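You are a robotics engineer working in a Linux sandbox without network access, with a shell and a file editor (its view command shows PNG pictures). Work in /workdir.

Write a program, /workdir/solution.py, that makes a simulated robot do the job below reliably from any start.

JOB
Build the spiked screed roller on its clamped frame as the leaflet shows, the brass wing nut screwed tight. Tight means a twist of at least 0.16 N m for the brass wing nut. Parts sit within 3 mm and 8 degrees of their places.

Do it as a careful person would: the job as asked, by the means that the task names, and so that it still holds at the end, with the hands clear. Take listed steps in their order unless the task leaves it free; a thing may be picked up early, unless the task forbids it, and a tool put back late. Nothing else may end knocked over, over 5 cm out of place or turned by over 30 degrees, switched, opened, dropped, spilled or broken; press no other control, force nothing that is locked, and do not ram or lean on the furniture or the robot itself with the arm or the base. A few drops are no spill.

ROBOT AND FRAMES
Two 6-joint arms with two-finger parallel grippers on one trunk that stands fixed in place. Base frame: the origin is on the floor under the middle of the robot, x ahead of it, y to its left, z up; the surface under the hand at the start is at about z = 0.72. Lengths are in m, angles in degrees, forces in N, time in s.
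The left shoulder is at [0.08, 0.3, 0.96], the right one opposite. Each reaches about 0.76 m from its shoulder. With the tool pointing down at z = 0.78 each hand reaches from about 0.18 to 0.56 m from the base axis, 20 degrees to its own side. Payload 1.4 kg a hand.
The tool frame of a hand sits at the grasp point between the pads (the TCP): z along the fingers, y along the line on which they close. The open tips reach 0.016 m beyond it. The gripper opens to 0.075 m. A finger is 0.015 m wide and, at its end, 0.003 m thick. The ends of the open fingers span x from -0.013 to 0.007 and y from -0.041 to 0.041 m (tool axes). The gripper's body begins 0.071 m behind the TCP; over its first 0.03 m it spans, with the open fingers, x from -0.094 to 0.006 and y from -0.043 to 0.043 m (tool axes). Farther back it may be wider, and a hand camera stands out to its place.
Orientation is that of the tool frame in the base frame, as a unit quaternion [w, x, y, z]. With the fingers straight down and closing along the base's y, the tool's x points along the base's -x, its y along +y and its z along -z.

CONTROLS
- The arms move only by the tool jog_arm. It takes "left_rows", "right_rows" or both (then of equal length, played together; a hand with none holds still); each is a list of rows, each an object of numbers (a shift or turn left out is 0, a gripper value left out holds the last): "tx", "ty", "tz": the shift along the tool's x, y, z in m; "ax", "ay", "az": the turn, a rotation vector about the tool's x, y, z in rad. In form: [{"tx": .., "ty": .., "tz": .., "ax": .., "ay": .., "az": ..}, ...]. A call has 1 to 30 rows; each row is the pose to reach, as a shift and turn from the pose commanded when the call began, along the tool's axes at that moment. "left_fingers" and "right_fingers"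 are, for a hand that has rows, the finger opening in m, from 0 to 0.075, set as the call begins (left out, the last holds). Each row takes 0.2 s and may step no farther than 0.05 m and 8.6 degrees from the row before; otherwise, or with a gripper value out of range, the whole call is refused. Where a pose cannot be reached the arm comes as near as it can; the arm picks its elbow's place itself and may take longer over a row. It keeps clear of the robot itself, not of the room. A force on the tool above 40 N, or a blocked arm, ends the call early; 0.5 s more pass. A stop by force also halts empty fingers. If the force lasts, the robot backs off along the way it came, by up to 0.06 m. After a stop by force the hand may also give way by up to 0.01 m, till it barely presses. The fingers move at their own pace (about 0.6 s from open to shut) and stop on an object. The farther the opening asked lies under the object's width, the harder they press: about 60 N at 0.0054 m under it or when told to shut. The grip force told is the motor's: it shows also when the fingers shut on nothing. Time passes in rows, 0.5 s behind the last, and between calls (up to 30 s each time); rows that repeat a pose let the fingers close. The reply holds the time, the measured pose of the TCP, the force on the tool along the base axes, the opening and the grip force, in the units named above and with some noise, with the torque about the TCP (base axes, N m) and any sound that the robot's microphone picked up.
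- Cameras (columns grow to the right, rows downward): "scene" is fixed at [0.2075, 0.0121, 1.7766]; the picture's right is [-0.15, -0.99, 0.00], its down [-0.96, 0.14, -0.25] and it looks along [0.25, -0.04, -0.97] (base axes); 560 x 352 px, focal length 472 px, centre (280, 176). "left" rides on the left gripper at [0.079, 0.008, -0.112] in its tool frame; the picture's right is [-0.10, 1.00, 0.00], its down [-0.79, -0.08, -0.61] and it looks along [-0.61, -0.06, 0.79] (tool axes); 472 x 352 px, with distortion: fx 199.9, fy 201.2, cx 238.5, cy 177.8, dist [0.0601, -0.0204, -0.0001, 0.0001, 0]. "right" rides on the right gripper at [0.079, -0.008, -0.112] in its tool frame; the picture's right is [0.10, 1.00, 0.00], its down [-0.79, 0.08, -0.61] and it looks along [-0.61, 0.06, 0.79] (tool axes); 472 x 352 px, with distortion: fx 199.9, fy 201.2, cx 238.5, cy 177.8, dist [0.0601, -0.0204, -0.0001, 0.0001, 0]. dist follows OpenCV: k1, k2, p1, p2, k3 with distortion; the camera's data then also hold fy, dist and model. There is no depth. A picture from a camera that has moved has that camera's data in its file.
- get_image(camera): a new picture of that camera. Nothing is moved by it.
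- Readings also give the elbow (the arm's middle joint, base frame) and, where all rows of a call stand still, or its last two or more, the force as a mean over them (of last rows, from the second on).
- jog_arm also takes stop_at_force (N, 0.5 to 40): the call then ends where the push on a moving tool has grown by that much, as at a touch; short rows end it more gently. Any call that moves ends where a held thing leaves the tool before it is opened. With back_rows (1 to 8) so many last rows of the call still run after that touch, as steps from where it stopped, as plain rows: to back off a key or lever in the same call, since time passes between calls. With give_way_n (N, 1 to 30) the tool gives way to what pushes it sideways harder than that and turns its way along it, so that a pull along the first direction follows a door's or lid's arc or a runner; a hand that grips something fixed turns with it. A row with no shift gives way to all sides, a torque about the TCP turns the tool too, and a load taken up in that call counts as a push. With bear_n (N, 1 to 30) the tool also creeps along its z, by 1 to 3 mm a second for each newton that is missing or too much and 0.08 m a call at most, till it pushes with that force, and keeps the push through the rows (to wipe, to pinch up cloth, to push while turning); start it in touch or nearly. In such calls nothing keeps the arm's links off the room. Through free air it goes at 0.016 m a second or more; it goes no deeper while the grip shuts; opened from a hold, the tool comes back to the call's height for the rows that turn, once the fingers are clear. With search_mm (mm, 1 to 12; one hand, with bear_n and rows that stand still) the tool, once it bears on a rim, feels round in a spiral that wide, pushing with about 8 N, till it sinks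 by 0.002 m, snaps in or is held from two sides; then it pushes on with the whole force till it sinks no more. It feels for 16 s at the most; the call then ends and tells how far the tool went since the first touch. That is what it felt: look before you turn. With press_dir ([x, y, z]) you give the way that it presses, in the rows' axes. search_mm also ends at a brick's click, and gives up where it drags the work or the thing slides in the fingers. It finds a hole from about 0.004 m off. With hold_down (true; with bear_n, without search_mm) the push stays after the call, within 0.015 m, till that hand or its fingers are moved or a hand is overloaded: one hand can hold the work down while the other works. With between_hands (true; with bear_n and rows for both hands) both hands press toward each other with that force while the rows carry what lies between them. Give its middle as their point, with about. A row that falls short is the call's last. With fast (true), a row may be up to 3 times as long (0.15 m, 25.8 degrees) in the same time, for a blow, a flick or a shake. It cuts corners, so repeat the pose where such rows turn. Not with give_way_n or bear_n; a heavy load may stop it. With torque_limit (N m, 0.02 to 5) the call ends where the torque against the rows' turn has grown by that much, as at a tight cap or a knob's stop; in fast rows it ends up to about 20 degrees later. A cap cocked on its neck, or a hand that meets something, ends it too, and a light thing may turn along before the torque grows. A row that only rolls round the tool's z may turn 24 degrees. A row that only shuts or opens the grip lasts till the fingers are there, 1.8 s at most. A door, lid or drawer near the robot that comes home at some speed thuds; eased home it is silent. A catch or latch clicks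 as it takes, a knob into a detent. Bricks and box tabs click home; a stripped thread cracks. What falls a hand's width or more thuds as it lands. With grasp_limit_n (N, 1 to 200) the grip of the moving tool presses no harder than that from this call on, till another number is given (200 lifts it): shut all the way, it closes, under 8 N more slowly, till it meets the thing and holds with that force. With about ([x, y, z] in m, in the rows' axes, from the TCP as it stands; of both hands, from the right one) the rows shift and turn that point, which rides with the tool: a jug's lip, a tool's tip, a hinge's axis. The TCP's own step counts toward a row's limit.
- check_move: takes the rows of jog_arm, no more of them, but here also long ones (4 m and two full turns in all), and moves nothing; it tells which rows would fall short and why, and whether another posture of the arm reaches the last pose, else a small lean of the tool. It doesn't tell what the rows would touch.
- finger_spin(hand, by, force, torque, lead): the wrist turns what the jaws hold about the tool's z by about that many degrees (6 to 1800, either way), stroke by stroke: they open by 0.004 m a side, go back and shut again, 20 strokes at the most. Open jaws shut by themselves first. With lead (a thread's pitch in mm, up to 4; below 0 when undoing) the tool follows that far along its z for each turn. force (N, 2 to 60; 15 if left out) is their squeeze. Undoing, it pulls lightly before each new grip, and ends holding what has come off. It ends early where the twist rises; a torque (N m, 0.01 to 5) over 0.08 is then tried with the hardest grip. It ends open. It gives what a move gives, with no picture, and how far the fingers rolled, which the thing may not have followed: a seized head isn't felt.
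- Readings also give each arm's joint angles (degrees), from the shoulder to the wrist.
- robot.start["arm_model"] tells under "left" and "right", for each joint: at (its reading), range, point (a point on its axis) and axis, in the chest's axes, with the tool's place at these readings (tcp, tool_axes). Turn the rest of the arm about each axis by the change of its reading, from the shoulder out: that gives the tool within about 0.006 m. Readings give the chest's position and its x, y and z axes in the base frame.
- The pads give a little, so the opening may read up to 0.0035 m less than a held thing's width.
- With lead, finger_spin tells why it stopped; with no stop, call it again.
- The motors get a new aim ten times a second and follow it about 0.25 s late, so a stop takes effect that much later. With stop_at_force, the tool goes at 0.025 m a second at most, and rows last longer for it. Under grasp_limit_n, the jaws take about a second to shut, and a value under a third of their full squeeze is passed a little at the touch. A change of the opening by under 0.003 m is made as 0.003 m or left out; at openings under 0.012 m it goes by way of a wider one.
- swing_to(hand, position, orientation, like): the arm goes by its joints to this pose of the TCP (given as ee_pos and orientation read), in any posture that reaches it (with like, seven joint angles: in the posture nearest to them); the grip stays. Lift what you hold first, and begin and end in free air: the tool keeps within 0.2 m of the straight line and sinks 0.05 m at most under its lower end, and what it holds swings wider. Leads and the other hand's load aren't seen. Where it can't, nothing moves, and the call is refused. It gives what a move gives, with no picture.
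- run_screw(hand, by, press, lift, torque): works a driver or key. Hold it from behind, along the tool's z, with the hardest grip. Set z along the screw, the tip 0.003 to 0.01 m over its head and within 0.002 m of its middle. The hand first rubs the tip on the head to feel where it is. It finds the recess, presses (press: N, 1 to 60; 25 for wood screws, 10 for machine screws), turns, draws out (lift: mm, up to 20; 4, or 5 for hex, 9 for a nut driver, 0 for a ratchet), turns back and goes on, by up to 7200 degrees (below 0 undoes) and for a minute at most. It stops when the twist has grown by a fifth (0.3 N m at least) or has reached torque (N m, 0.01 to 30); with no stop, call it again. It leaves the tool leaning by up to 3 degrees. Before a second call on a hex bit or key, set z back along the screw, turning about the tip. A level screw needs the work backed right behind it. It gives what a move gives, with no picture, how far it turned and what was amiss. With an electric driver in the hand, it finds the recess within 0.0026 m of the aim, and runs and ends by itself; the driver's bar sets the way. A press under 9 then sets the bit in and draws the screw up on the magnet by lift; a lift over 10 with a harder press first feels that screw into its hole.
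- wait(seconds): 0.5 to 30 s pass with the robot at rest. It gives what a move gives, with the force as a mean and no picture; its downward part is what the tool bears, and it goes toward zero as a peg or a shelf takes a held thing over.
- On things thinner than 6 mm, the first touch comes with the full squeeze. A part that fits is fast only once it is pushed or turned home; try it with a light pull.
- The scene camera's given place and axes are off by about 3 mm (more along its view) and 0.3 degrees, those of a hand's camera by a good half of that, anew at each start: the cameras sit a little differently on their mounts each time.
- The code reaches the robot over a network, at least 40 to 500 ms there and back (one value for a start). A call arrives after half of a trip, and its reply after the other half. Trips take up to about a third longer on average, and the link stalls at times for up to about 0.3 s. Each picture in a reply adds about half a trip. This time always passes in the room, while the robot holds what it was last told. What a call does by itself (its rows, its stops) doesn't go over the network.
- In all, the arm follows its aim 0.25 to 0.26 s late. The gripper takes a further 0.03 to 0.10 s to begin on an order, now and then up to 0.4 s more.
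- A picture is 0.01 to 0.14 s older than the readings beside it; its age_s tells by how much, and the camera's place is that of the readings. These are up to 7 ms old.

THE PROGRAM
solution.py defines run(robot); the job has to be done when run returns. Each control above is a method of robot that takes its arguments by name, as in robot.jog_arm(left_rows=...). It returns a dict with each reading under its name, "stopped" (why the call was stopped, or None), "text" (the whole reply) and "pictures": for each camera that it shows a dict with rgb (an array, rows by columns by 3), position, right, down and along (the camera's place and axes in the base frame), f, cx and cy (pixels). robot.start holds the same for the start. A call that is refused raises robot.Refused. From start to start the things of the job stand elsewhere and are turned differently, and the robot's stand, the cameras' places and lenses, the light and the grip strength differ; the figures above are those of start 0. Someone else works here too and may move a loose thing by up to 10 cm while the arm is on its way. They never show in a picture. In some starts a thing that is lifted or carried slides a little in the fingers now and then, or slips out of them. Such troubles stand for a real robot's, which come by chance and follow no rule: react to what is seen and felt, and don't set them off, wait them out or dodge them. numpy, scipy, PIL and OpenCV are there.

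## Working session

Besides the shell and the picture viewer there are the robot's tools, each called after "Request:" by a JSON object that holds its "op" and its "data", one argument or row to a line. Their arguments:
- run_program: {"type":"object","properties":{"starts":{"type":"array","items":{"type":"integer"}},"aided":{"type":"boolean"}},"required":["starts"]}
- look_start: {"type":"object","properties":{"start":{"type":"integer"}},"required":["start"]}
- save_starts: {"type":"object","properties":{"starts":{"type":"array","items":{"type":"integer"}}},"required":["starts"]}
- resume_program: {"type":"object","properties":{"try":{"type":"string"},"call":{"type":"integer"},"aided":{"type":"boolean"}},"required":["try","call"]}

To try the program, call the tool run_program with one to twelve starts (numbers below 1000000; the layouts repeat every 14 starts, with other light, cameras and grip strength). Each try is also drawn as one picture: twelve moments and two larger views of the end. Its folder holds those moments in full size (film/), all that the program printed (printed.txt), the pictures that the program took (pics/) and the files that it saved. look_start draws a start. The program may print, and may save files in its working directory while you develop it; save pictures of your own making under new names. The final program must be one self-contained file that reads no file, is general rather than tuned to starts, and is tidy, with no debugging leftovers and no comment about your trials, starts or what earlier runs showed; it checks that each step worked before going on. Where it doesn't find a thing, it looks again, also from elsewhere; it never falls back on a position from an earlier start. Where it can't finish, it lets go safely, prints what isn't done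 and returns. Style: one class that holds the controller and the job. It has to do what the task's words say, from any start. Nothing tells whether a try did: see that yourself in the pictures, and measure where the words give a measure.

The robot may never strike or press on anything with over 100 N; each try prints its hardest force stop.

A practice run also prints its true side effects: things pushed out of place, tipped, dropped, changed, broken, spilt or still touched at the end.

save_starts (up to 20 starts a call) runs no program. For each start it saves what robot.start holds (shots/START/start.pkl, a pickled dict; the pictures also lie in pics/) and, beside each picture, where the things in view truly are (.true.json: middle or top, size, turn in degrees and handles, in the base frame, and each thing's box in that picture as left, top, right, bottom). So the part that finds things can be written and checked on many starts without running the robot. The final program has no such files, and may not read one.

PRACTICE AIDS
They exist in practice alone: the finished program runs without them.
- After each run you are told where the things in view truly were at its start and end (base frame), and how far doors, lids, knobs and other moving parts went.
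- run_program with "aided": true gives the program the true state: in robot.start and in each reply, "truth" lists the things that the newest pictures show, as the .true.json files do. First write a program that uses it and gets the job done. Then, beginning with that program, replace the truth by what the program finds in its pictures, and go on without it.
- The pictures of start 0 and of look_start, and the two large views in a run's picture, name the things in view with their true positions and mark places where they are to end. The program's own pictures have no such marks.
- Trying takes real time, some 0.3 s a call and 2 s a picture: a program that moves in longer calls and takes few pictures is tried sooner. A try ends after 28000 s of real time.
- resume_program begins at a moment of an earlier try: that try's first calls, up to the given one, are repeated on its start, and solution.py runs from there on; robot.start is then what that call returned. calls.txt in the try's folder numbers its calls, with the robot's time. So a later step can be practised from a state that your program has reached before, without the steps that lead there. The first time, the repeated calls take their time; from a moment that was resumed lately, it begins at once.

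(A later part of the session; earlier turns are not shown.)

View /workdir/v/a.png

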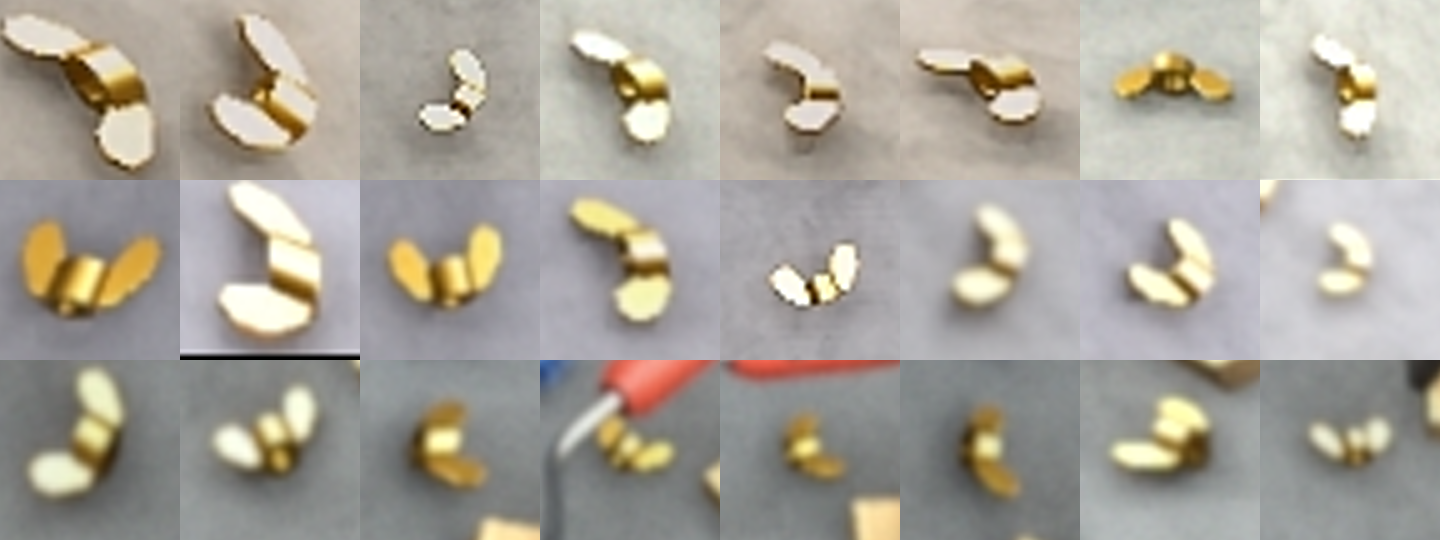

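```bash
cd /workdir; wc -l src/*.py dev/*.py; cat src/a_base.py
```

```text
  218 src/a_base.py
  201 src/b_shapes.py
  214 src/b_spots.py
  142 src/b_ways.py
  238 src/c_control.py
  163 src/d_plan.py
   25 dev/cal0.py
   60 dev/cal1.py
   50 dev/cal2.py
   21 dev/cal3.py
   22 dev/cam.py
   30 dev/data.py
   51 dev/design.py
   72 dev/dl.py
   23 dev/hook.py
   49 dev/kin.py
   14 dev/mont.py
   38 dev/phys.py
   37 dev/ringfit.py
   51 dev/sil.py
   10 dev/t_cal.py
   12 dev/t_find.py
   32 dev/t_plan.py
    8 dev/t_stock.py
 1781 total
"""Builds the spiked screed roller on its clamped frame and tightens the wing nut.

The arms are first calibrated against the parts on the table. Each part is then found by fitting
its outline to camera pictures, taken with a tilted hand, measured in the fingers and felt onto
the axle. Lengths are in m; angles are in rad unless they are written with DEG.
"""
import itertools
from types import SimpleNamespace as Record

import cv2
import numpy as np
from scipy import ndimage
from scipy.optimize import least_squares
from scipy.spatial.transform import Rotation

DEG = np.pi / 180
X, Y, Z = np.eye(3)
TABLE = 0.72
CHEST_FRONT = 0.115
HANDS = ("left", "right")
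SIDE = {"left": 1, "right": -1}


# ---------------------------------------------------------------- geometry

def spin(axis, angle):
    """Rotation matrices about the x, y or z axis (0, 1, 2)."""
    angle = np.asarray(angle, float)
    i, j = (axis + 1) % 3, (axis + 2) % 3
    R = np.zeros(angle.shape + (3, 3))
    R[..., axis, axis] = 1
    R[..., i, i] = R[..., j, j] = np.cos(angle)
    R[..., j, i] = np.sin(angle)
    R[..., i, j] = -R[..., j, i]
    return R


def turned(vector):
    return Rotation.from_rotvec(vector).as_matrix()


def turn_vector(R):
    return Rotation.from_matrix(R).as_rotvec()


def apply(R, v):
    return (R @ np.asarray(v, float)[..., None])[..., 0]


def back(R):
    return np.swapaxes(R, -1, -2)


def length(v):
    return np.linalg.norm(v, axis=-1)


def apart(a, b):
    """Distance as seen from above."""
    return length(np.asarray(a)[..., :2] - np.asarray(b)[..., :2])


def bearing(v):
    return np.arctan2(v[..., 1], v[..., 0])


def heading(yaw):
    return spin(2, yaw)[..., 0]


def wrap(angle, period=2 * np.pi):
    return (angle + period / 2) % period - period / 2


def at_height(p, z):
    return np.array([p[0], p[1], z])


def tool(yaw, tilt):
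    """Tool axes with level jaws, the fingers pointing `tilt` from straight down toward `yaw`."""
    return spin(2, yaw) @ spin(1, np.pi - np.asarray(tilt))


def tool_yaw(R):
    return bearing(R[..., 1]) - np.pi / 2


def tool_tilt(R):
    return np.arctan2(-R[..., 2, 0], -R[..., 2, 2])


def between(start, end, step, turn_step=7 * DEG):
    """Poses on the straight way from one pose to another, without the first."""
    (p, R), (p1, R1) = start, end
    w = turn_vector(R.T @ R1)
    n = int(max(length(p1 - p) / step, length(w) / turn_step)) + 1
    share = np.arange(1, n + 1)[:, None] / n
    return p + share * (p1 - p), R @ turned(share * w)


# ---------------------------------------------------------------- the arms

SHOULDER = {hand: np.array([0.06, 0.3 * SIDE[hand], 0.96]) for hand in HANDS}
JOINT_AXES = (2, 1, 1, 1, 0, 2)
LINKS = np.array([[0.02, 0, 0], [0, 0, 0.264], [-0.06, 0, 0.245], [0, 0, 0.074], [0, 0, 0], [0.044, 0, 0.1663]])
LOWEST = np.array([-148, -88, 14, -88, -88, -118]) * DEG
HIGHEST = np.array([148, 118, 175, 88, 88, 118]) * DEG

# An arm's errors: joint offsets, sag per N m, play, the mount's turn and shift, the camera's turn and shift.
ERROR_UNIT = np.repeat([DEG, DEG, DEG, DEG, 0.001, DEG, 0.001], [6, 6, 6, 3, 3, 3, 3])
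ERROR_MEAN = ERROR_UNIT * np.r_[0, 0.6, 0, 0, 0, 0, 0, 0.04, 0.04, 0.33, 0.6, 0, 0, 0.03, 0, 0.08, 0.12, 0,
                                0.2, -1.0, 0, np.zeros(9)]
ERROR_SPREAD = ERROR_UNIT * np.r_[1.5, 1.5, 1.5, 4, 2, 2.5, 0, 0.05, 0.06, 0.2, 0.5, 0, 0, 0.04, 0.04, 0.15, 0.1, 0,
                                  0.5, 0.5, 0, 20, 8, 8, 0.2, 0.2, 0.2, 2, 2, 2]


def forward(hand, q):
    """The tool's position and axes, and a point on and the direction of each joint's axis."""
    p, R = SHOULDER[hand] + np.zeros(q.shape[:-1] + (3,)), np.eye(3)
    points, axes = [], []
    for j, axis in enumerate(JOINT_AXES):
        R = R @ spin(axis, q[..., j])
        points.append(p)
        axes.append(R[..., axis])
        p = p + R @ LINKS[j]
    return p, R, np.stack(points, -2), np.stack(axes, -2)


def inverse(hand, p, R):
    """The joint angles of a pose, and how far the tightest joint is from its limit (below 0: out of reach)."""
    wrist = p - R @ LINKS[5] - SHOULDER[hand]
    swing = bearing(wrist)
    M = spin(2, -swing) @ R
    pitch = np.arctan2(M[..., 0, 2], M[..., 2, 2]) % (2 * np.pi)
    out = length(wrist[..., :2]) - LINKS[0, 0] - LINKS[3, 2] * np.sin(pitch)
    up = wrist[..., 2] - LINKS[3, 2] * np.cos(pitch)
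    upper, fore = length(LINKS[1:3])
    cosine = (out ** 2 + up ** 2 - upper ** 2 - fore ** 2) / (2 * upper * fore)
    bend = np.arccos(np.clip(cosine, -1, 1))
    shoulder = np.arctan2(out, up) - np.arctan2(fore * np.sin(bend), upper + fore * np.cos(bend))
    elbow = bend + np.arctan2(-LINKS[2, 0], LINKS[2, 2])
    q = np.stack([swing, shoulder, elbow, pitch - shoulder - elbow, -np.arcsin(np.clip(M[..., 1, 2], -1, 1)),
                  np.arctan2(M[..., 1, 0], M[..., 1, 1])], -1)
    margins = np.minimum(q - LOWEST, HIGHEST - q)
    margins[..., 2] = np.minimum(margins[..., 2], 3 * (0.995 - cosine))
    return q, margins.min(-1)


def joint_load(hand, q):
    """Roughly the torque of the arm's weight on each joint."""
    _, R, points, axes = forward(hand, q)
    masses = ((points[..., 1:3, :].mean(-2), 12, 1), (points[..., 2:4, :].mean(-2), 10, 2),
              (points[..., 4, :], 5, 3), (points[..., 4, :] + 0.06 * R[..., 2], 8, 5))
    return sum((np.cross(centre[..., None, :] - points, -weight * Z) * axes).sum(-1) * (np.arange(6) <= last)
               for centre, weight, last in masses)


def corrected(hand, errors, q, p, R, load=None):
    """The true pose of something on the hand that is read as (p, R) at the joint angles q."""
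    load = joint_load(hand, q) if load is None else load
    p0, R0 = forward(hand, q)[:2]
    p1, R1 = forward(hand, q + errors[:6] + errors[6:12] * load + errors[12:18] * np.tanh(load / 0.05))[:2]
    mount = turned(errors[18:21])
    A = mount @ R1 @ back(R0)
    return SHOULDER[hand] + errors[21:24] + apply(mount, p1 - SHOULDER[hand]) + apply(A, p - p0), A @ R


def corrected_camera(hand, errors, q, p, R, load=None):
    if hand in HANDS:
        p, R = corrected(hand, errors, q, p, R, load)
    return p + R @ errors[27:30], R @ turned(errors[24:27])


# ---------------------------------------------------------------- cameras

def make_view(camera, picture, opening):
    """A picture with its lens, its camera's pose as read, and the joint angles behind that pose."""
    u, _, vt = np.linalg.svd(np.array([picture["right"], picture["down"], picture["along"]], float).T)
    p, R = np.array(picture["position"], float), u @ vt
    return Record(camera=camera, rgb=np.asarray(picture["rgb"]), read=(p, R), p=p, R=R, opening=opening,
                  focal=np.array([picture["f"], picture.get("fy") or picture["f"]]),
                  middle=np.array([picture["cx"], picture["cy"]]),
                  lens=np.array(picture.get("dist", np.zeros(5)), float))


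def through_lens(view, local):
    depth = np.maximum(local[..., 2], 0.01)
    x, y = local[..., 0] / depth, local[..., 1] / depth
    k1, k2, p1, p2, k3 = view.lens
    r2 = np.minimum(x * x + y * y, 2.6)
    gain = 1 + r2 * (k1 + r2 * (k2 + r2 * k3))
    return np.stack([x * gain + 2 * p1 * x * y + p2 * (r2 + 2 * x * x),
                     y * gain + 2 * p2 * x * y + p1 * (r2 + 2 * y * y)], -1) * view.focal + view.middle


def project(view, points):
    return through_lens(view, (points - view.p) @ view.R)


def on_level(view, pixels, z):
    """Where the lines of sight through the pixels meet the height z."""
    K = np.array([[view.focal[0], 0, view.middle[0]], [0, view.focal[1], view.middle[1]], [0, 0, 1]])
    flat = cv2.undistortPoints(np.reshape(pixels, (-1, 1, 2)).astype(float), K, view.lens)[:, 0]
    rays = np.c_[flat, np.ones(len(flat))] @ view.R.T
    return view.p + rays * (z - view.p[2]) / np.minimum(rays[:, 2:], -1e-3)


def sample(image, pixels):
    """The image's values at a two-dimensional array of pixel positions; zero outside it."""
    return cv2.remap(image, np.asarray(pixels, np.float32), None, cv2.INTER_LINEAR)


# Survey poses: swing about the shoulder, distance from it, height, tilt, aim to the side, roll.
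SURVEY = ((-30, 0.25, 1.10, 35, -35, -35), (-30, 0.35, 1.02, 50, 0, -35), (-30, 0.45, 1.02, 50, -35, -35),
          (-30, 0.44, 1.02, 22, -35, -35), (-20, 0.33, 1.02, 12, 0, 0), (0, 0.44, 1.02, 22, 35, -35),
          (0, 0.35, 1.02, 35, 0, 35), (0, 0.44, 1.02, 22, -35, 35), (20, 0.33, 1.02, 12, 0, 0),
          (30, 0.45, 1.02, 35, 0, 35), (30, 0.45, 1.02, 50, 35, 35), (30, 0.35, 1.02, 35, 0, 0),
          (30, 0.25, 1.02, 50, 35, 35), (30, 0.25, 1.10, 35, 0, 35))
```

```bash
cd /workdir; cat src/b_shapes.py src/b_spots.py
```

```text
# ---------------------------------------------------------------- shapes

def circle(radius, z, count=28, start=0.0, span=None):
    angles = start + (np.arange(count) * 2 * np.pi / count if span is None else np.linspace(0, span, count))
    return radius * heading(angles) + z * Z


def cylinder(radius, bottom, top, count=28, start=0.0):
    return np.vstack([circle(radius, z, count, start) for z in (bottom, top)])


def hexagon(across_flats, z):
    return circle(across_flats / np.sqrt(3), z, 6, 30 * DEG)


def box(xs, ys, zs):
    return np.array(list(itertools.product(xs, ys, zs)), float)


def lying(piece, z):
    """A piece made along z, laid along x at the height z."""
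    return piece[:, [2, 0, 1]] + z * Z


def ring_pieces():
    wedge = np.vstack([circle(0.018, z, 6, -30 * DEG, 60 * DEG) for z in (0, 0.016)]
                      + [hexagon(across, z)[[0, 5]] for across, z in
                         ((0.0232, 0), (0.0208, 0.002), (0.0208, 0.014), (0.0232, 0.016))])
    spike = np.vstack([circle(0.002, 0.017, 6), circle(0.0006, 0.029, 6)])
    return ([wedge @ spin(2, a).T for a in np.arange(6) * 60 * DEG]
            + [lying(spike, z) @ spin(2, a).T for z in (0.004, 0.012) for a in np.arange(18) * 20 * DEG])


def solid(*groups, tint=0):
    """A shape made of groups of convex pieces; the outline of each group shows in a picture."""
    return [Record(pieces=pieces, tint=tint) for pieces in groups]


def washer(radius, height):
    return solid([cylinder(radius, 0, height)], [circle(radius, height)], [circle(0.0045, height, 16)])


def nut_pieces():
    oval = (circle(1, 0, 16) * [0.0114, 0.0058, 0]) @ spin(2, 57 * DEG).T + [0.012, 0.0107, 0]
    wing = np.vstack([oval + side * 0.0015 * Z for side in (-1, 1)])[:, [0, 2, 1]]
    return [cylinder(0.008, 0, 0.0105), wing, wing * [-1, 1, 1]]


def finger(opening, side):
    """Points on a finger in tool axes. It is a wedge, flat toward the camera and thickest on that side."""
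    z = np.array([0.016, 0.006, -0.004, -0.014, -0.024, -0.033, -0.041, -0.049, -0.061])[:, None]
    edge, thin, thick = (np.interp(-z, (-0.016, 0.024, 0.04, 0.049), values) for values in
                         ((-0.012, -0.049, -0.071, -0.094), (0.003, 0.01, 0.014, 0.015), (0.003, 0.02, 0.026, 0.028)))
    share = np.linspace(0, 1, 5)
    return np.vstack([np.dstack(np.broadcast_arrays(edge + share * (0.005 - edge), side * (opening / 2 + y), z)).reshape(-1, 3)
                      for y in (0, thin + share * (thick - thin))])


# A part's origin is the middle of its foot. The frame's is on the table under the axle, with x toward the handle.
AXLE_TIP, AXLE_SHOULDER, BLOCK_HEIGHT, LEAFLET_LEAN = 0.215, 0.042, 0.014, 30 * DEG
HEIGHT = {"ring": 0.016, "disc": 0.012, "collar": 0.010, "core": 0.128, "nut": 0.021}
CORE_TOP = TABLE + AXLE_SHOULDER + HEIGHT["disc"] + HEIGHT["core"]
SHAPES = {
    "ring": solid(ring_pieces(), tint=1) + solid([hexagon(0.0215, HEIGHT["ring"])]),
    "disc": washer(0.02, HEIGHT["disc"]),
    "collar": washer(0.009, HEIGHT["collar"]),
    "core": solid([np.vstack([hexagon(0.02, 0), hexagon(0.02, HEIGHT["core"])])], [hexagon(0.02, HEIGHT["core"])],
                  [circle(0.0045, HEIGHT["core"], 16)]),
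    "nut": solid(nut_pieces(), tint=-1),
    "frame": solid([box((-0.02, 0.08), (-0.04, 0.04), (0.006,))], [cylinder(0.004, AXLE_SHOULDER, AXLE_TIP, 16)],
                   [cylinder(0.004, 0.04, 0.1, 16) + 0.068 * X], [lying(cylinder(0.013, 0.1, 0.21, 16), 0.114)]),
}


# ---------------------------------------------------------------- fitting shapes to pictures

def blueness(rgb):
    level = np.log(rgb.astype(np.float32) + 10)
    return level[..., 2] - level[..., 0]


def edge_field(rgb, blur, tint, zoom=1):
    """At each pixel a vector for the edge there, of length 0 to 1.

    With a tint (1: blue, -1: yellow) it points away from that colour. Otherwise it has no sign, so its angle is doubled.
    """
    image = tint * blueness(rgb) if tint else np.log(rgb.astype(np.float32) + 25)
    image = cv2.GaussianBlur(cv2.resize(image, None, fx=zoom, fy=zoom, interpolation=cv2.INTER_CUBIC), (0, 0), blur * zoom)
    scale = zoom * np.hypot(blur, 0.8) / 8
    gx, gy = cv2.Sobel(image, -1, 1, 0, scale=scale), cv2.Sobel(image, -1, 0, 1, scale=scale)
    if tint:
        return -np.dstack([gx, gy]) / (np.hypot(gx, gy) + 0.15)[..., None]
    size = np.sqrt((gx * gx + gy * gy).mean(-1))
    return np.dstack([(gx * gx - gy * gy).mean(-1), 2 * (gx * gy).mean(-1)]) / (size * (size + 0.07) + 1e-6)[..., None]


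def paint(mask, pixels):
    cv2.fillConvexPoly(mask, cv2.convexHull(np.round(pixels * 16).astype(np.int32)), 1, cv2.LINE_8, 4)


def clear_pixels(view):
    """1 where the picture is not covered by its own gripper or by the robot's chest."""
    rows, columns = view.rgb.shape[:2]
    coarse = np.dstack(np.meshgrid(np.arange(2, columns, 4), np.arange(2, rows, 4)))
    chest = False
    for z in (0.88, 0.92, 0.96):
        if view.p[2] > z:
            x, y, _ = on_level(view, coarse, z).T
            chest = chest | (x < CHEST_FRONT) & (abs(y) < 0.36)
    covered = cv2.resize((np.zeros(len(coarse.reshape(-1, 2)), np.uint8) | chest).reshape(coarse.shape[:2]), (columns, rows))
    if view.camera in HANDS:
        p, R = forward(view.camera, view.q)[:2]
        for piece in (finger(view.opening, 1), finger(view.opening, -1), box((-0.1, 0.006), (-0.05, 0.05), (-0.06, -0.09))):
            paint(covered, through_lens(view, (piece @ R.T + p - view.read[0]) @ view.read[1]))
    covered[[0, -1]] = covered[:, [0, -1]] = 1
    return 1 - cv2.dilate(covered, np.ones((7, 7), np.uint8)).astype(np.float32)


def outline(view, pieces, p, R, most=200):
    """Points on the outline of a group of pieces in this view, and the outward direction at each."""
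    images = [project(view, piece @ R.T + p).clip(-300, 900) for piece in pieces]
    hulls = [cv2.convexHull(image.astype(np.float32), returnPoints=False)[:, 0] for image in images]
    a, b = (np.vstack([piece[np.roll(hull, k)] for piece, hull in zip(pieces, hulls)]) for k in (0, -1))
    ends = np.cumsum(length(project(view, a @ R.T + p) - project(view, b @ R.T + p)).clip(0.2, 600))
    share = np.interp(np.arange(0.1, ends[-1]), np.r_[0, ends], np.arange(len(ends) + 1))
    edge = share.astype(int)
    points = a[edge] + (share - edge)[:, None] * (b - a)[edge]
    pixels = project(view, points @ R.T + p)
    along = project(view, (points + 0.01 * (b - a)[edge]) @ R.T + p) - pixels
    outward = along[:, ::-1] * [1, -1] / (length(along)[:, None] + 1e-12)
    outer = np.arange(len(points))
    if len(pieces) > 1:
        corner = np.vstack(images).min(0) - 2
        union = np.zeros(((np.vstack(images).max(0) - corner + 2) * 4).astype(int)[::-1], np.uint8)
        for image in images:
            paint(union, (image - corner) * 4)
        outer = outer[sample(union, (pixels + 0.5 * outward - corner)[None, :30000] * 4)[0] == 0]
    chosen = outer[np.linspace(0, len(outer) - 1, min(most, len(outer))).astype(int)]
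    return points[chosen], outward[chosen]


def matcher(view, shape, p, R, blur, reach):
    """For poses near (p, R), a function that tells how well the shape's outlines lie on the picture's edges.

    Also gives the share of the outlines that is in sight.
    """
    tints = sorted({group.tint for group in shape})
    points, wanted = [], []
    for group in shape:
        on, outward = outline(view, group.pieces, p, R)
        vectors = np.zeros((len(on), len(tints), 2))
        vectors[:, tints.index(group.tint)] = heading(bearing(outward) * (1 if group.tint else 2))[:, :2]
        points.append(on)
        wanted.append(vectors / np.sqrt(max(len(on), 1)))
    points, wanted = np.vstack(points), np.vstack(wanted)
    pixels = project(view, points @ R.T + p)
    seen = sample(view.clear, pixels[None])[0] > 0.5
    if seen.sum() < 8:
        return None, 0.0
    points, pixels, wanted = points[seen], pixels[seen], wanted[seen].ravel() / length(wanted[seen]).sum()
    margin = 3 * blur + 3 + reach * view.focal[0] / length(p - view.p)
    low, high = (pixels.min(0) - margin).clip(0).astype(int), (pixels.max(0) + margin).astype(int)
    field = np.dstack([edge_field(view.rgb[low[1]:high[1], low[0]:high[0]], blur, tint, 2) for tint in tints])

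    def match(ps, Rs):
        local = points @ back(view.R.T @ Rs) + ((ps - view.p) @ view.R)[:, None]
        return sample(field, (through_lens(view, local) - low) * 2 + 0.5).reshape(len(ps), -1) @ wanted

    return match, seen.mean()


def freedom(shifts, turns=()):
    """The ways in which a fit may change a pose; each vector is as long as the change that is to be expected."""
    return np.array([np.r_[v, 0, 0, 0] for v in shifts] + [np.r_[0, 0, 0, v] for v in turns])


def fit(views, shape, p, R, ways, blurs=(1.3, 0.5), stiffness=0.003):
    """The pose near (p, R) at which the shape best fits the views, with a score from 0 to 1."""
    chance = np.random.default_rng(0)
    mean, scatter = np.zeros(len(ways)), np.eye(len(ways))
    best = Record(p=p, R=R, score=0.0, seen=0.0)
    reach = 2.5 * length(ways[:, :3]).max() + 0.06 * length(ways[:, 3:]).max()
    for blur in blurs:
        matchers = [m for m in (matcher(view, shape, best.p, best.R, blur, reach) for view in views) if m[0]]
        if not matchers:
            break
        weights = np.array([seen for _, seen in matchers])
        for _ in range(5):
            trials = mean + chance.standard_normal((40 * len(ways), len(ways))) @ np.linalg.cholesky(scatter).T
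            trials[0] = mean
            changes = trials @ ways
            ps, Rs = p + changes[:, :3], turned(changes[:, 3:]) @ R
            scores = weights @ [match(ps, Rs) for match, _ in matchers] / weights.sum()
            leaders = trials[np.argsort(stiffness * (trials ** 2).sum(1) - scores)[:5 * len(ways)]]
            mean, scatter = leaders.mean(0), 0.1 * scatter + 1.2 * np.atleast_2d(np.cov(leaders.T))
        change = mean @ ways
        best = Record(p=p + change[:3], R=turned(change[3:]) @ R, score=scores.max(), seen=weights.max())
        scatter = 4 * scatter + 0.01 * np.eye(len(ways))
    return best


# ---------------------------------------------------------------- finding things on the table

CELL = 0.002
GRID = np.dstack(np.meshgrid(np.arange(0.04, 0.86, CELL), np.arange(-0.7, 0.7, CELL), [0.0], indexing="ij")).astype(np.float32)


def from_above(view, z):
    """The picture laid onto the level z as a map, and how finely it shows each cell (0: not at all)."""
    local = ((GRID + z * Z - view.p) @ view.R).astype(np.float32)
    pixels = through_lens(view, local)
    distance = length(local)
    fineness = view.focal[0] / distance * np.sqrt(max(view.p[2] - z, 0) / distance) / 500
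    return sample(view.rgb, pixels), sample(view.clear, pixels) * (local[..., 2] > 0.4 * distance) * np.minimum(fineness, 1.5)


def above_usual(image, rgb):
    """How far a colour measure exceeds its usual value, which is that of the bare table."""
    return (image - np.median(image[rgb[..., 1] > 0][::17])).clip(0) * (rgb[..., 1] > 0)


def band(inner, outer):
    """A filter that takes the mean over a circular band, and the direction of each of its cells."""
    offsets = np.dstack(np.meshgrid(*[np.arange(-int(outer / CELL) - 1, int(outer / CELL) + 2) * CELL] * 2, indexing="ij"))
    kernel = np.clip(np.minimum(length(offsets) - inner, outer - length(offsets)) / CELL + 0.5, 0, 1)
    return (kernel / kernel.sum()).astype(np.float32), bearing(offsets).astype(np.float32)


def standing_out(image, size):
    """What rises above its surroundings and is smaller than `size`."""
    return cv2.morphologyEx(image, cv2.MORPH_TOPHAT, np.ones((int(size / CELL) | 1,) * 2, np.uint8))


def roundness(rgb, radius):
    """How well the edges around each cell follow a circle."""
    kernel, angles = band(radius - CELL / 2, radius + CELL / 2)
    field = edge_field(rgb, 0.6, 0)
    return cv2.filter2D(field[..., 1], -1, kernel * np.sin(2 * angles)) - cv2.filter2D(field[..., 0], -1, kernel * np.cos(2 * angles))


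def ring_cue(rgb):
    return cv2.filter2D(standing_out(cv2.blur(above_usual(blueness(rgb), rgb), (3, 3)), 0.08).clip(0, 0.8), -1, band(0.008, 0.024)[0])


def nut_cue(rgb):
    level = np.log(rgb.astype(np.float32) + 10)
    brass = np.minimum(level[..., 0], level[..., 1] + 0.2) - level[..., 2]
    return cv2.filter2D(standing_out(above_usual(brass, rgb), 0.024).clip(0, 0.8), -1, band(-1, 0.017)[0])


def handle_cue(rgb):
    level = np.log(rgb.astype(np.float32) + 10)
    return (level[..., 0] - level[..., 1] - 0.15).clip(0, 0.5)


# For each kind: the height above the table at which it shows best, and how it shows.
CUES = {
    "ring": (0.010, ring_cue),
    "disc": (0.012, lambda rgb: roundness(rgb, 0.02) + 0.5 * roundness(rgb, 0.0045)),
    "collar": (0.010, lambda rgb: roundness(rgb, 0.009) + 0.5 * roundness(rgb, 0.0045)),
    "core": (BLOCK_HEIGHT + HEIGHT["core"], lambda rgb: roundness(rgb, 0.0105) + roundness(rgb, 0.0045)),
    "nut": (0.008, nut_cue),
    "frame": (0.114, handle_cue),
}


def evidence(views, kind):
    """A map of how strongly the views agree that a thing of this kind is at each cell."""
    height, cue = CUES[kind]
    total, weights = np.zeros(GRID.shape[:2], np.float32), 0.3
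    for view in views:
        rgb, weight = from_above(view, TABLE + height)
        if weight.any():
            weight = cv2.erode(weight, np.ones((9, 9), np.uint8)) ** 2
            total, weights = total + weight * cue(rgb), weights + weight
    return total / weights


def peaks(field, most, least):
    """The table positions of a map's highest summits."""
    summits = (field >= cv2.dilate(field, np.ones((15, 15), np.uint8))) & (field > least)
    return GRID[summits][np.argsort(-field[summits])[:most]] + TABLE * Z


def nearest_views(views, p, most):
    """The views that show the place p most finely."""
    def fineness(view):
        around = project(view, p + circle(0.015, 0.008, 6))
        in_front = (p - view.p) @ view.R[:, 2] > 0.4 * length(p - view.p)
        return in_front * sample(view.clear, around[None]).mean() ** 2 * view.focal[0] / length(p - view.p)
    ranked = sorted(((fineness(view), i) for i, view in enumerate(views)), reverse=True)
    return [views[i] for value, i in ranked[:most] if value > 150]


def fit_turning(views, shape, p, rests, spread, tries=2):
    """Fits a shape whose turn about the vertical is unknown, starting from the most promising of these axes."""
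    starts = []
    for rest in rests:
        R = rest.R
        matchers = [m for m, _ in (matcher(view, shape, p + rest.offset, R, 0.9, 2 * spread) for view in views) if m]
        ps = p + rest.offset + spread * box(np.linspace(-1.5, 1.5, 7), np.linspace(-1.5, 1.5, 7), (0,))
        scores = sum((match(ps, np.broadcast_to(R, (len(ps), 3, 3))) for match in matchers), np.zeros(len(ps)))
        starts.append((scores.max(), ps[scores.argmax()], R))
    starts.sort(key=lambda start: -start[0])
    ways = freedom([0.5 * spread * X, 0.5 * spread * Y], [5 * DEG * Z])
    return max((fit(views, shape, p, R, ways, (0.9, 0.5)) for _, p, R in starts[:tries]), key=lambda found: found.score)


def resting(kind, tilt, yaws, floor=0.0):
    """The axes of a part that rests with this tilt, and the way from its middle on the table to its origin."""
    rests = []
    for R in spin(2, np.array(yaws) * DEG) @ spin(0, tilt * DEG):
        points = np.vstack(SHAPES[kind][0].pieces) @ R.T
        rests.append(Record(R=R, offset=at_height(-R[:, 2] * HEIGHT[kind] / 2, floor - points[:, 2].min())))
    return rests


# For each kind, the ways in which it may rest on the table.
RESTS = {"ring": resting("ring", 0, range(0, 60, 5)), "disc": resting("disc", 0, [0]), "collar": resting("collar", 0, [0]),
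         "core": resting("core", 0, range(0, 60, 10), BLOCK_HEIGHT),
         "nut": sum((resting("nut", tilt, range(0, 360 if tilt else 180, 15)) for tilt in (0, 90, 120)), [])}


LEAST_LIKENESS = {"ring": 0.05, "disc": 0.14, "collar": 0.08, "core": 0.09, "nut": 0.06}


def find(views, kind, most, allowed=1.0):
    """The places in the views that look most like things of this kind, the likeliest first."""
    found = []
    field = evidence(views, kind) * allowed
    for p in peaks(field, most, 0.05):
        found.append(fit_turning(nearest_views(views, p, 4), SHAPES[kind], p, RESTS[kind], 0.002))
        found[-1].kind = kind
        found[-1].likeness = found[-1].score * field[tuple(np.round((p - GRID[0, 0])[:2] / CELL).astype(int))]
    return sorted(found, key=lambda thing: -thing.likeness)


def find_frame(views):
    """The frame, found by its red handle."""
    field = evidence(views, "frame")
    offsets = np.dstack(np.meshgrid(*[np.arange(-40, 41) * CELL] * 2, [0], indexing="ij"))
    starts = []
    for R in spin(2, np.arange(0, 180, 5) * DEG):
        along, across, _ = np.moveaxis(abs(offsets @ R), -1, 0)
        bar, around = (along < 0.056) & (across < 0.012), (along < 0.072) & (across < 0.03)
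        response = cv2.filter2D(field, -1, (2 * bar / bar.sum() - around / around.sum()).astype(np.float32))
        starts.append((response.max(), peaks(response, 1, -1)[0], R))
    _, handle, R = max(starts, key=lambda start: start[0])
    found = []
    for R in (R, R @ spin(2, np.pi)):
        p = handle - 0.155 * R[:, 0]
        near = nearest_views(views, p + 0.1 * Z, 12)
        for spread, blurs in ((0.005, (3, 1.5)), (0.0015, (1.0, 0.5))):
            frame = fit(near, SHAPES["frame"], p, R, freedom([spread * X, spread * Y], [6 * spread * Z]), blurs)
            p, R = frame.p, frame.R
        found.append(frame)
    return max(found, key=lambda frame: frame.score)


def find_leaflet(views, frame):
    """The middle of the lower edge of the leaflet that leans behind the frame."""
    near = nearest_views(views, frame.p + 0.25 * frame.R[:, 0], 12)
    ways = freedom([0.008 * frame.R[:, 0]], [6 * DEG * Z])
    edge = max((fit(near, solid([box((0,), (-0.12, 0.06), (0,))]), frame.p + ahead * frame.R[:, 0], frame.R, ways, (2, 1))
                for ahead in (0.23, 0.25, 0.27)), key=lambda found: found.score)
    sides = solid(*([box((0,), (y,), (0, 0.12)) @ spin(1, LEAFLET_LEAN).T] for y in (-0.215, 0.215)))
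    ways = freedom([0.012 * edge.R[:, 1]])
    return max((fit(near, sides, edge.p + aside * edge.R[:, 1], edge.R, ways, (2,)) for aside in np.arange(-0.18, 0.2, 0.03)),
               key=lambda found: found.score)


# ---------------------------------------------------------------- calibration

def adjust(errors, marks, sightings, softness):
    """Bundle adjustment: the errors and landmarks that best explain the sightings (view, landmark, pixel)."""
    spreads = {camera: ERROR_SPREAD if camera in HANDS else np.r_[np.zeros(24), [0.3 * DEG] * 3, 0.003, 0.003, 0.005]
               for camera in errors}
    means = {camera: ERROR_MEAN * (camera in HANDS) for camera in errors}
    sets = {}
    for camera in errors:
        own = [s for s in sightings if s[0].camera == camera]
        if own:
            views, indices, pixels = zip(*own)
            q = np.array([view.q for view in views])
            sets[camera] = Record(lens=views[0], q=q, indices=list(indices), pixels=np.array(pixels),
                                  p=np.array([view.read[0] for view in views]), R=np.array([view.read[1] for view in views]),
                                  load=joint_load(camera, q) if camera in HANDS else None)

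    def unpack(x):
        found = {camera: means[camera] + spreads[camera] * e for camera, e in zip(errors, x[:90].reshape(3, 30))}
        return found, marks + np.c_[x[90:].reshape(-1, 2) * 0.02, np.zeros(len(marks))]

    def residuals(x):
        found, points = unpack(x)
        out = [x]
        for camera, s in sets.items():
            p, R = corrected_camera(camera, found[camera], s.q, s.p, s.R, s.load)
            miss = (through_lens(s.lens, apply(back(R), points[s.indices] - p)) - s.pixels) / softness
            size = (miss ** 2).sum(-1, keepdims=True) / 4 + 1e-9
            out.append((miss * np.sqrt(np.log1p(size) / size)).ravel())
        return np.concatenate(out)

    start = [(errors[camera] - means[camera]) / np.maximum(spreads[camera], 1e-9) for camera in errors]
    return unpack(least_squares(residuals, np.r_[np.ravel(start), np.zeros(2 * len(marks))], ftol=1e-4, max_nfev=15).x)


def sighting(view, shape, p, R, spread):
    """Where a known thing's origin shows in one view, or None if it does not show well."""
    ray = (p - view.p) / length(p - view.p)
    across = np.cross(ray, view.R[:, 1])
    across *= spread / length(across)
    found = fit([view], shape, p, R, freedom([across, np.cross(ray, across)]))
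    return project(view, found.p) if found.seen > 0.85 and found.score > 0.1 else None
```

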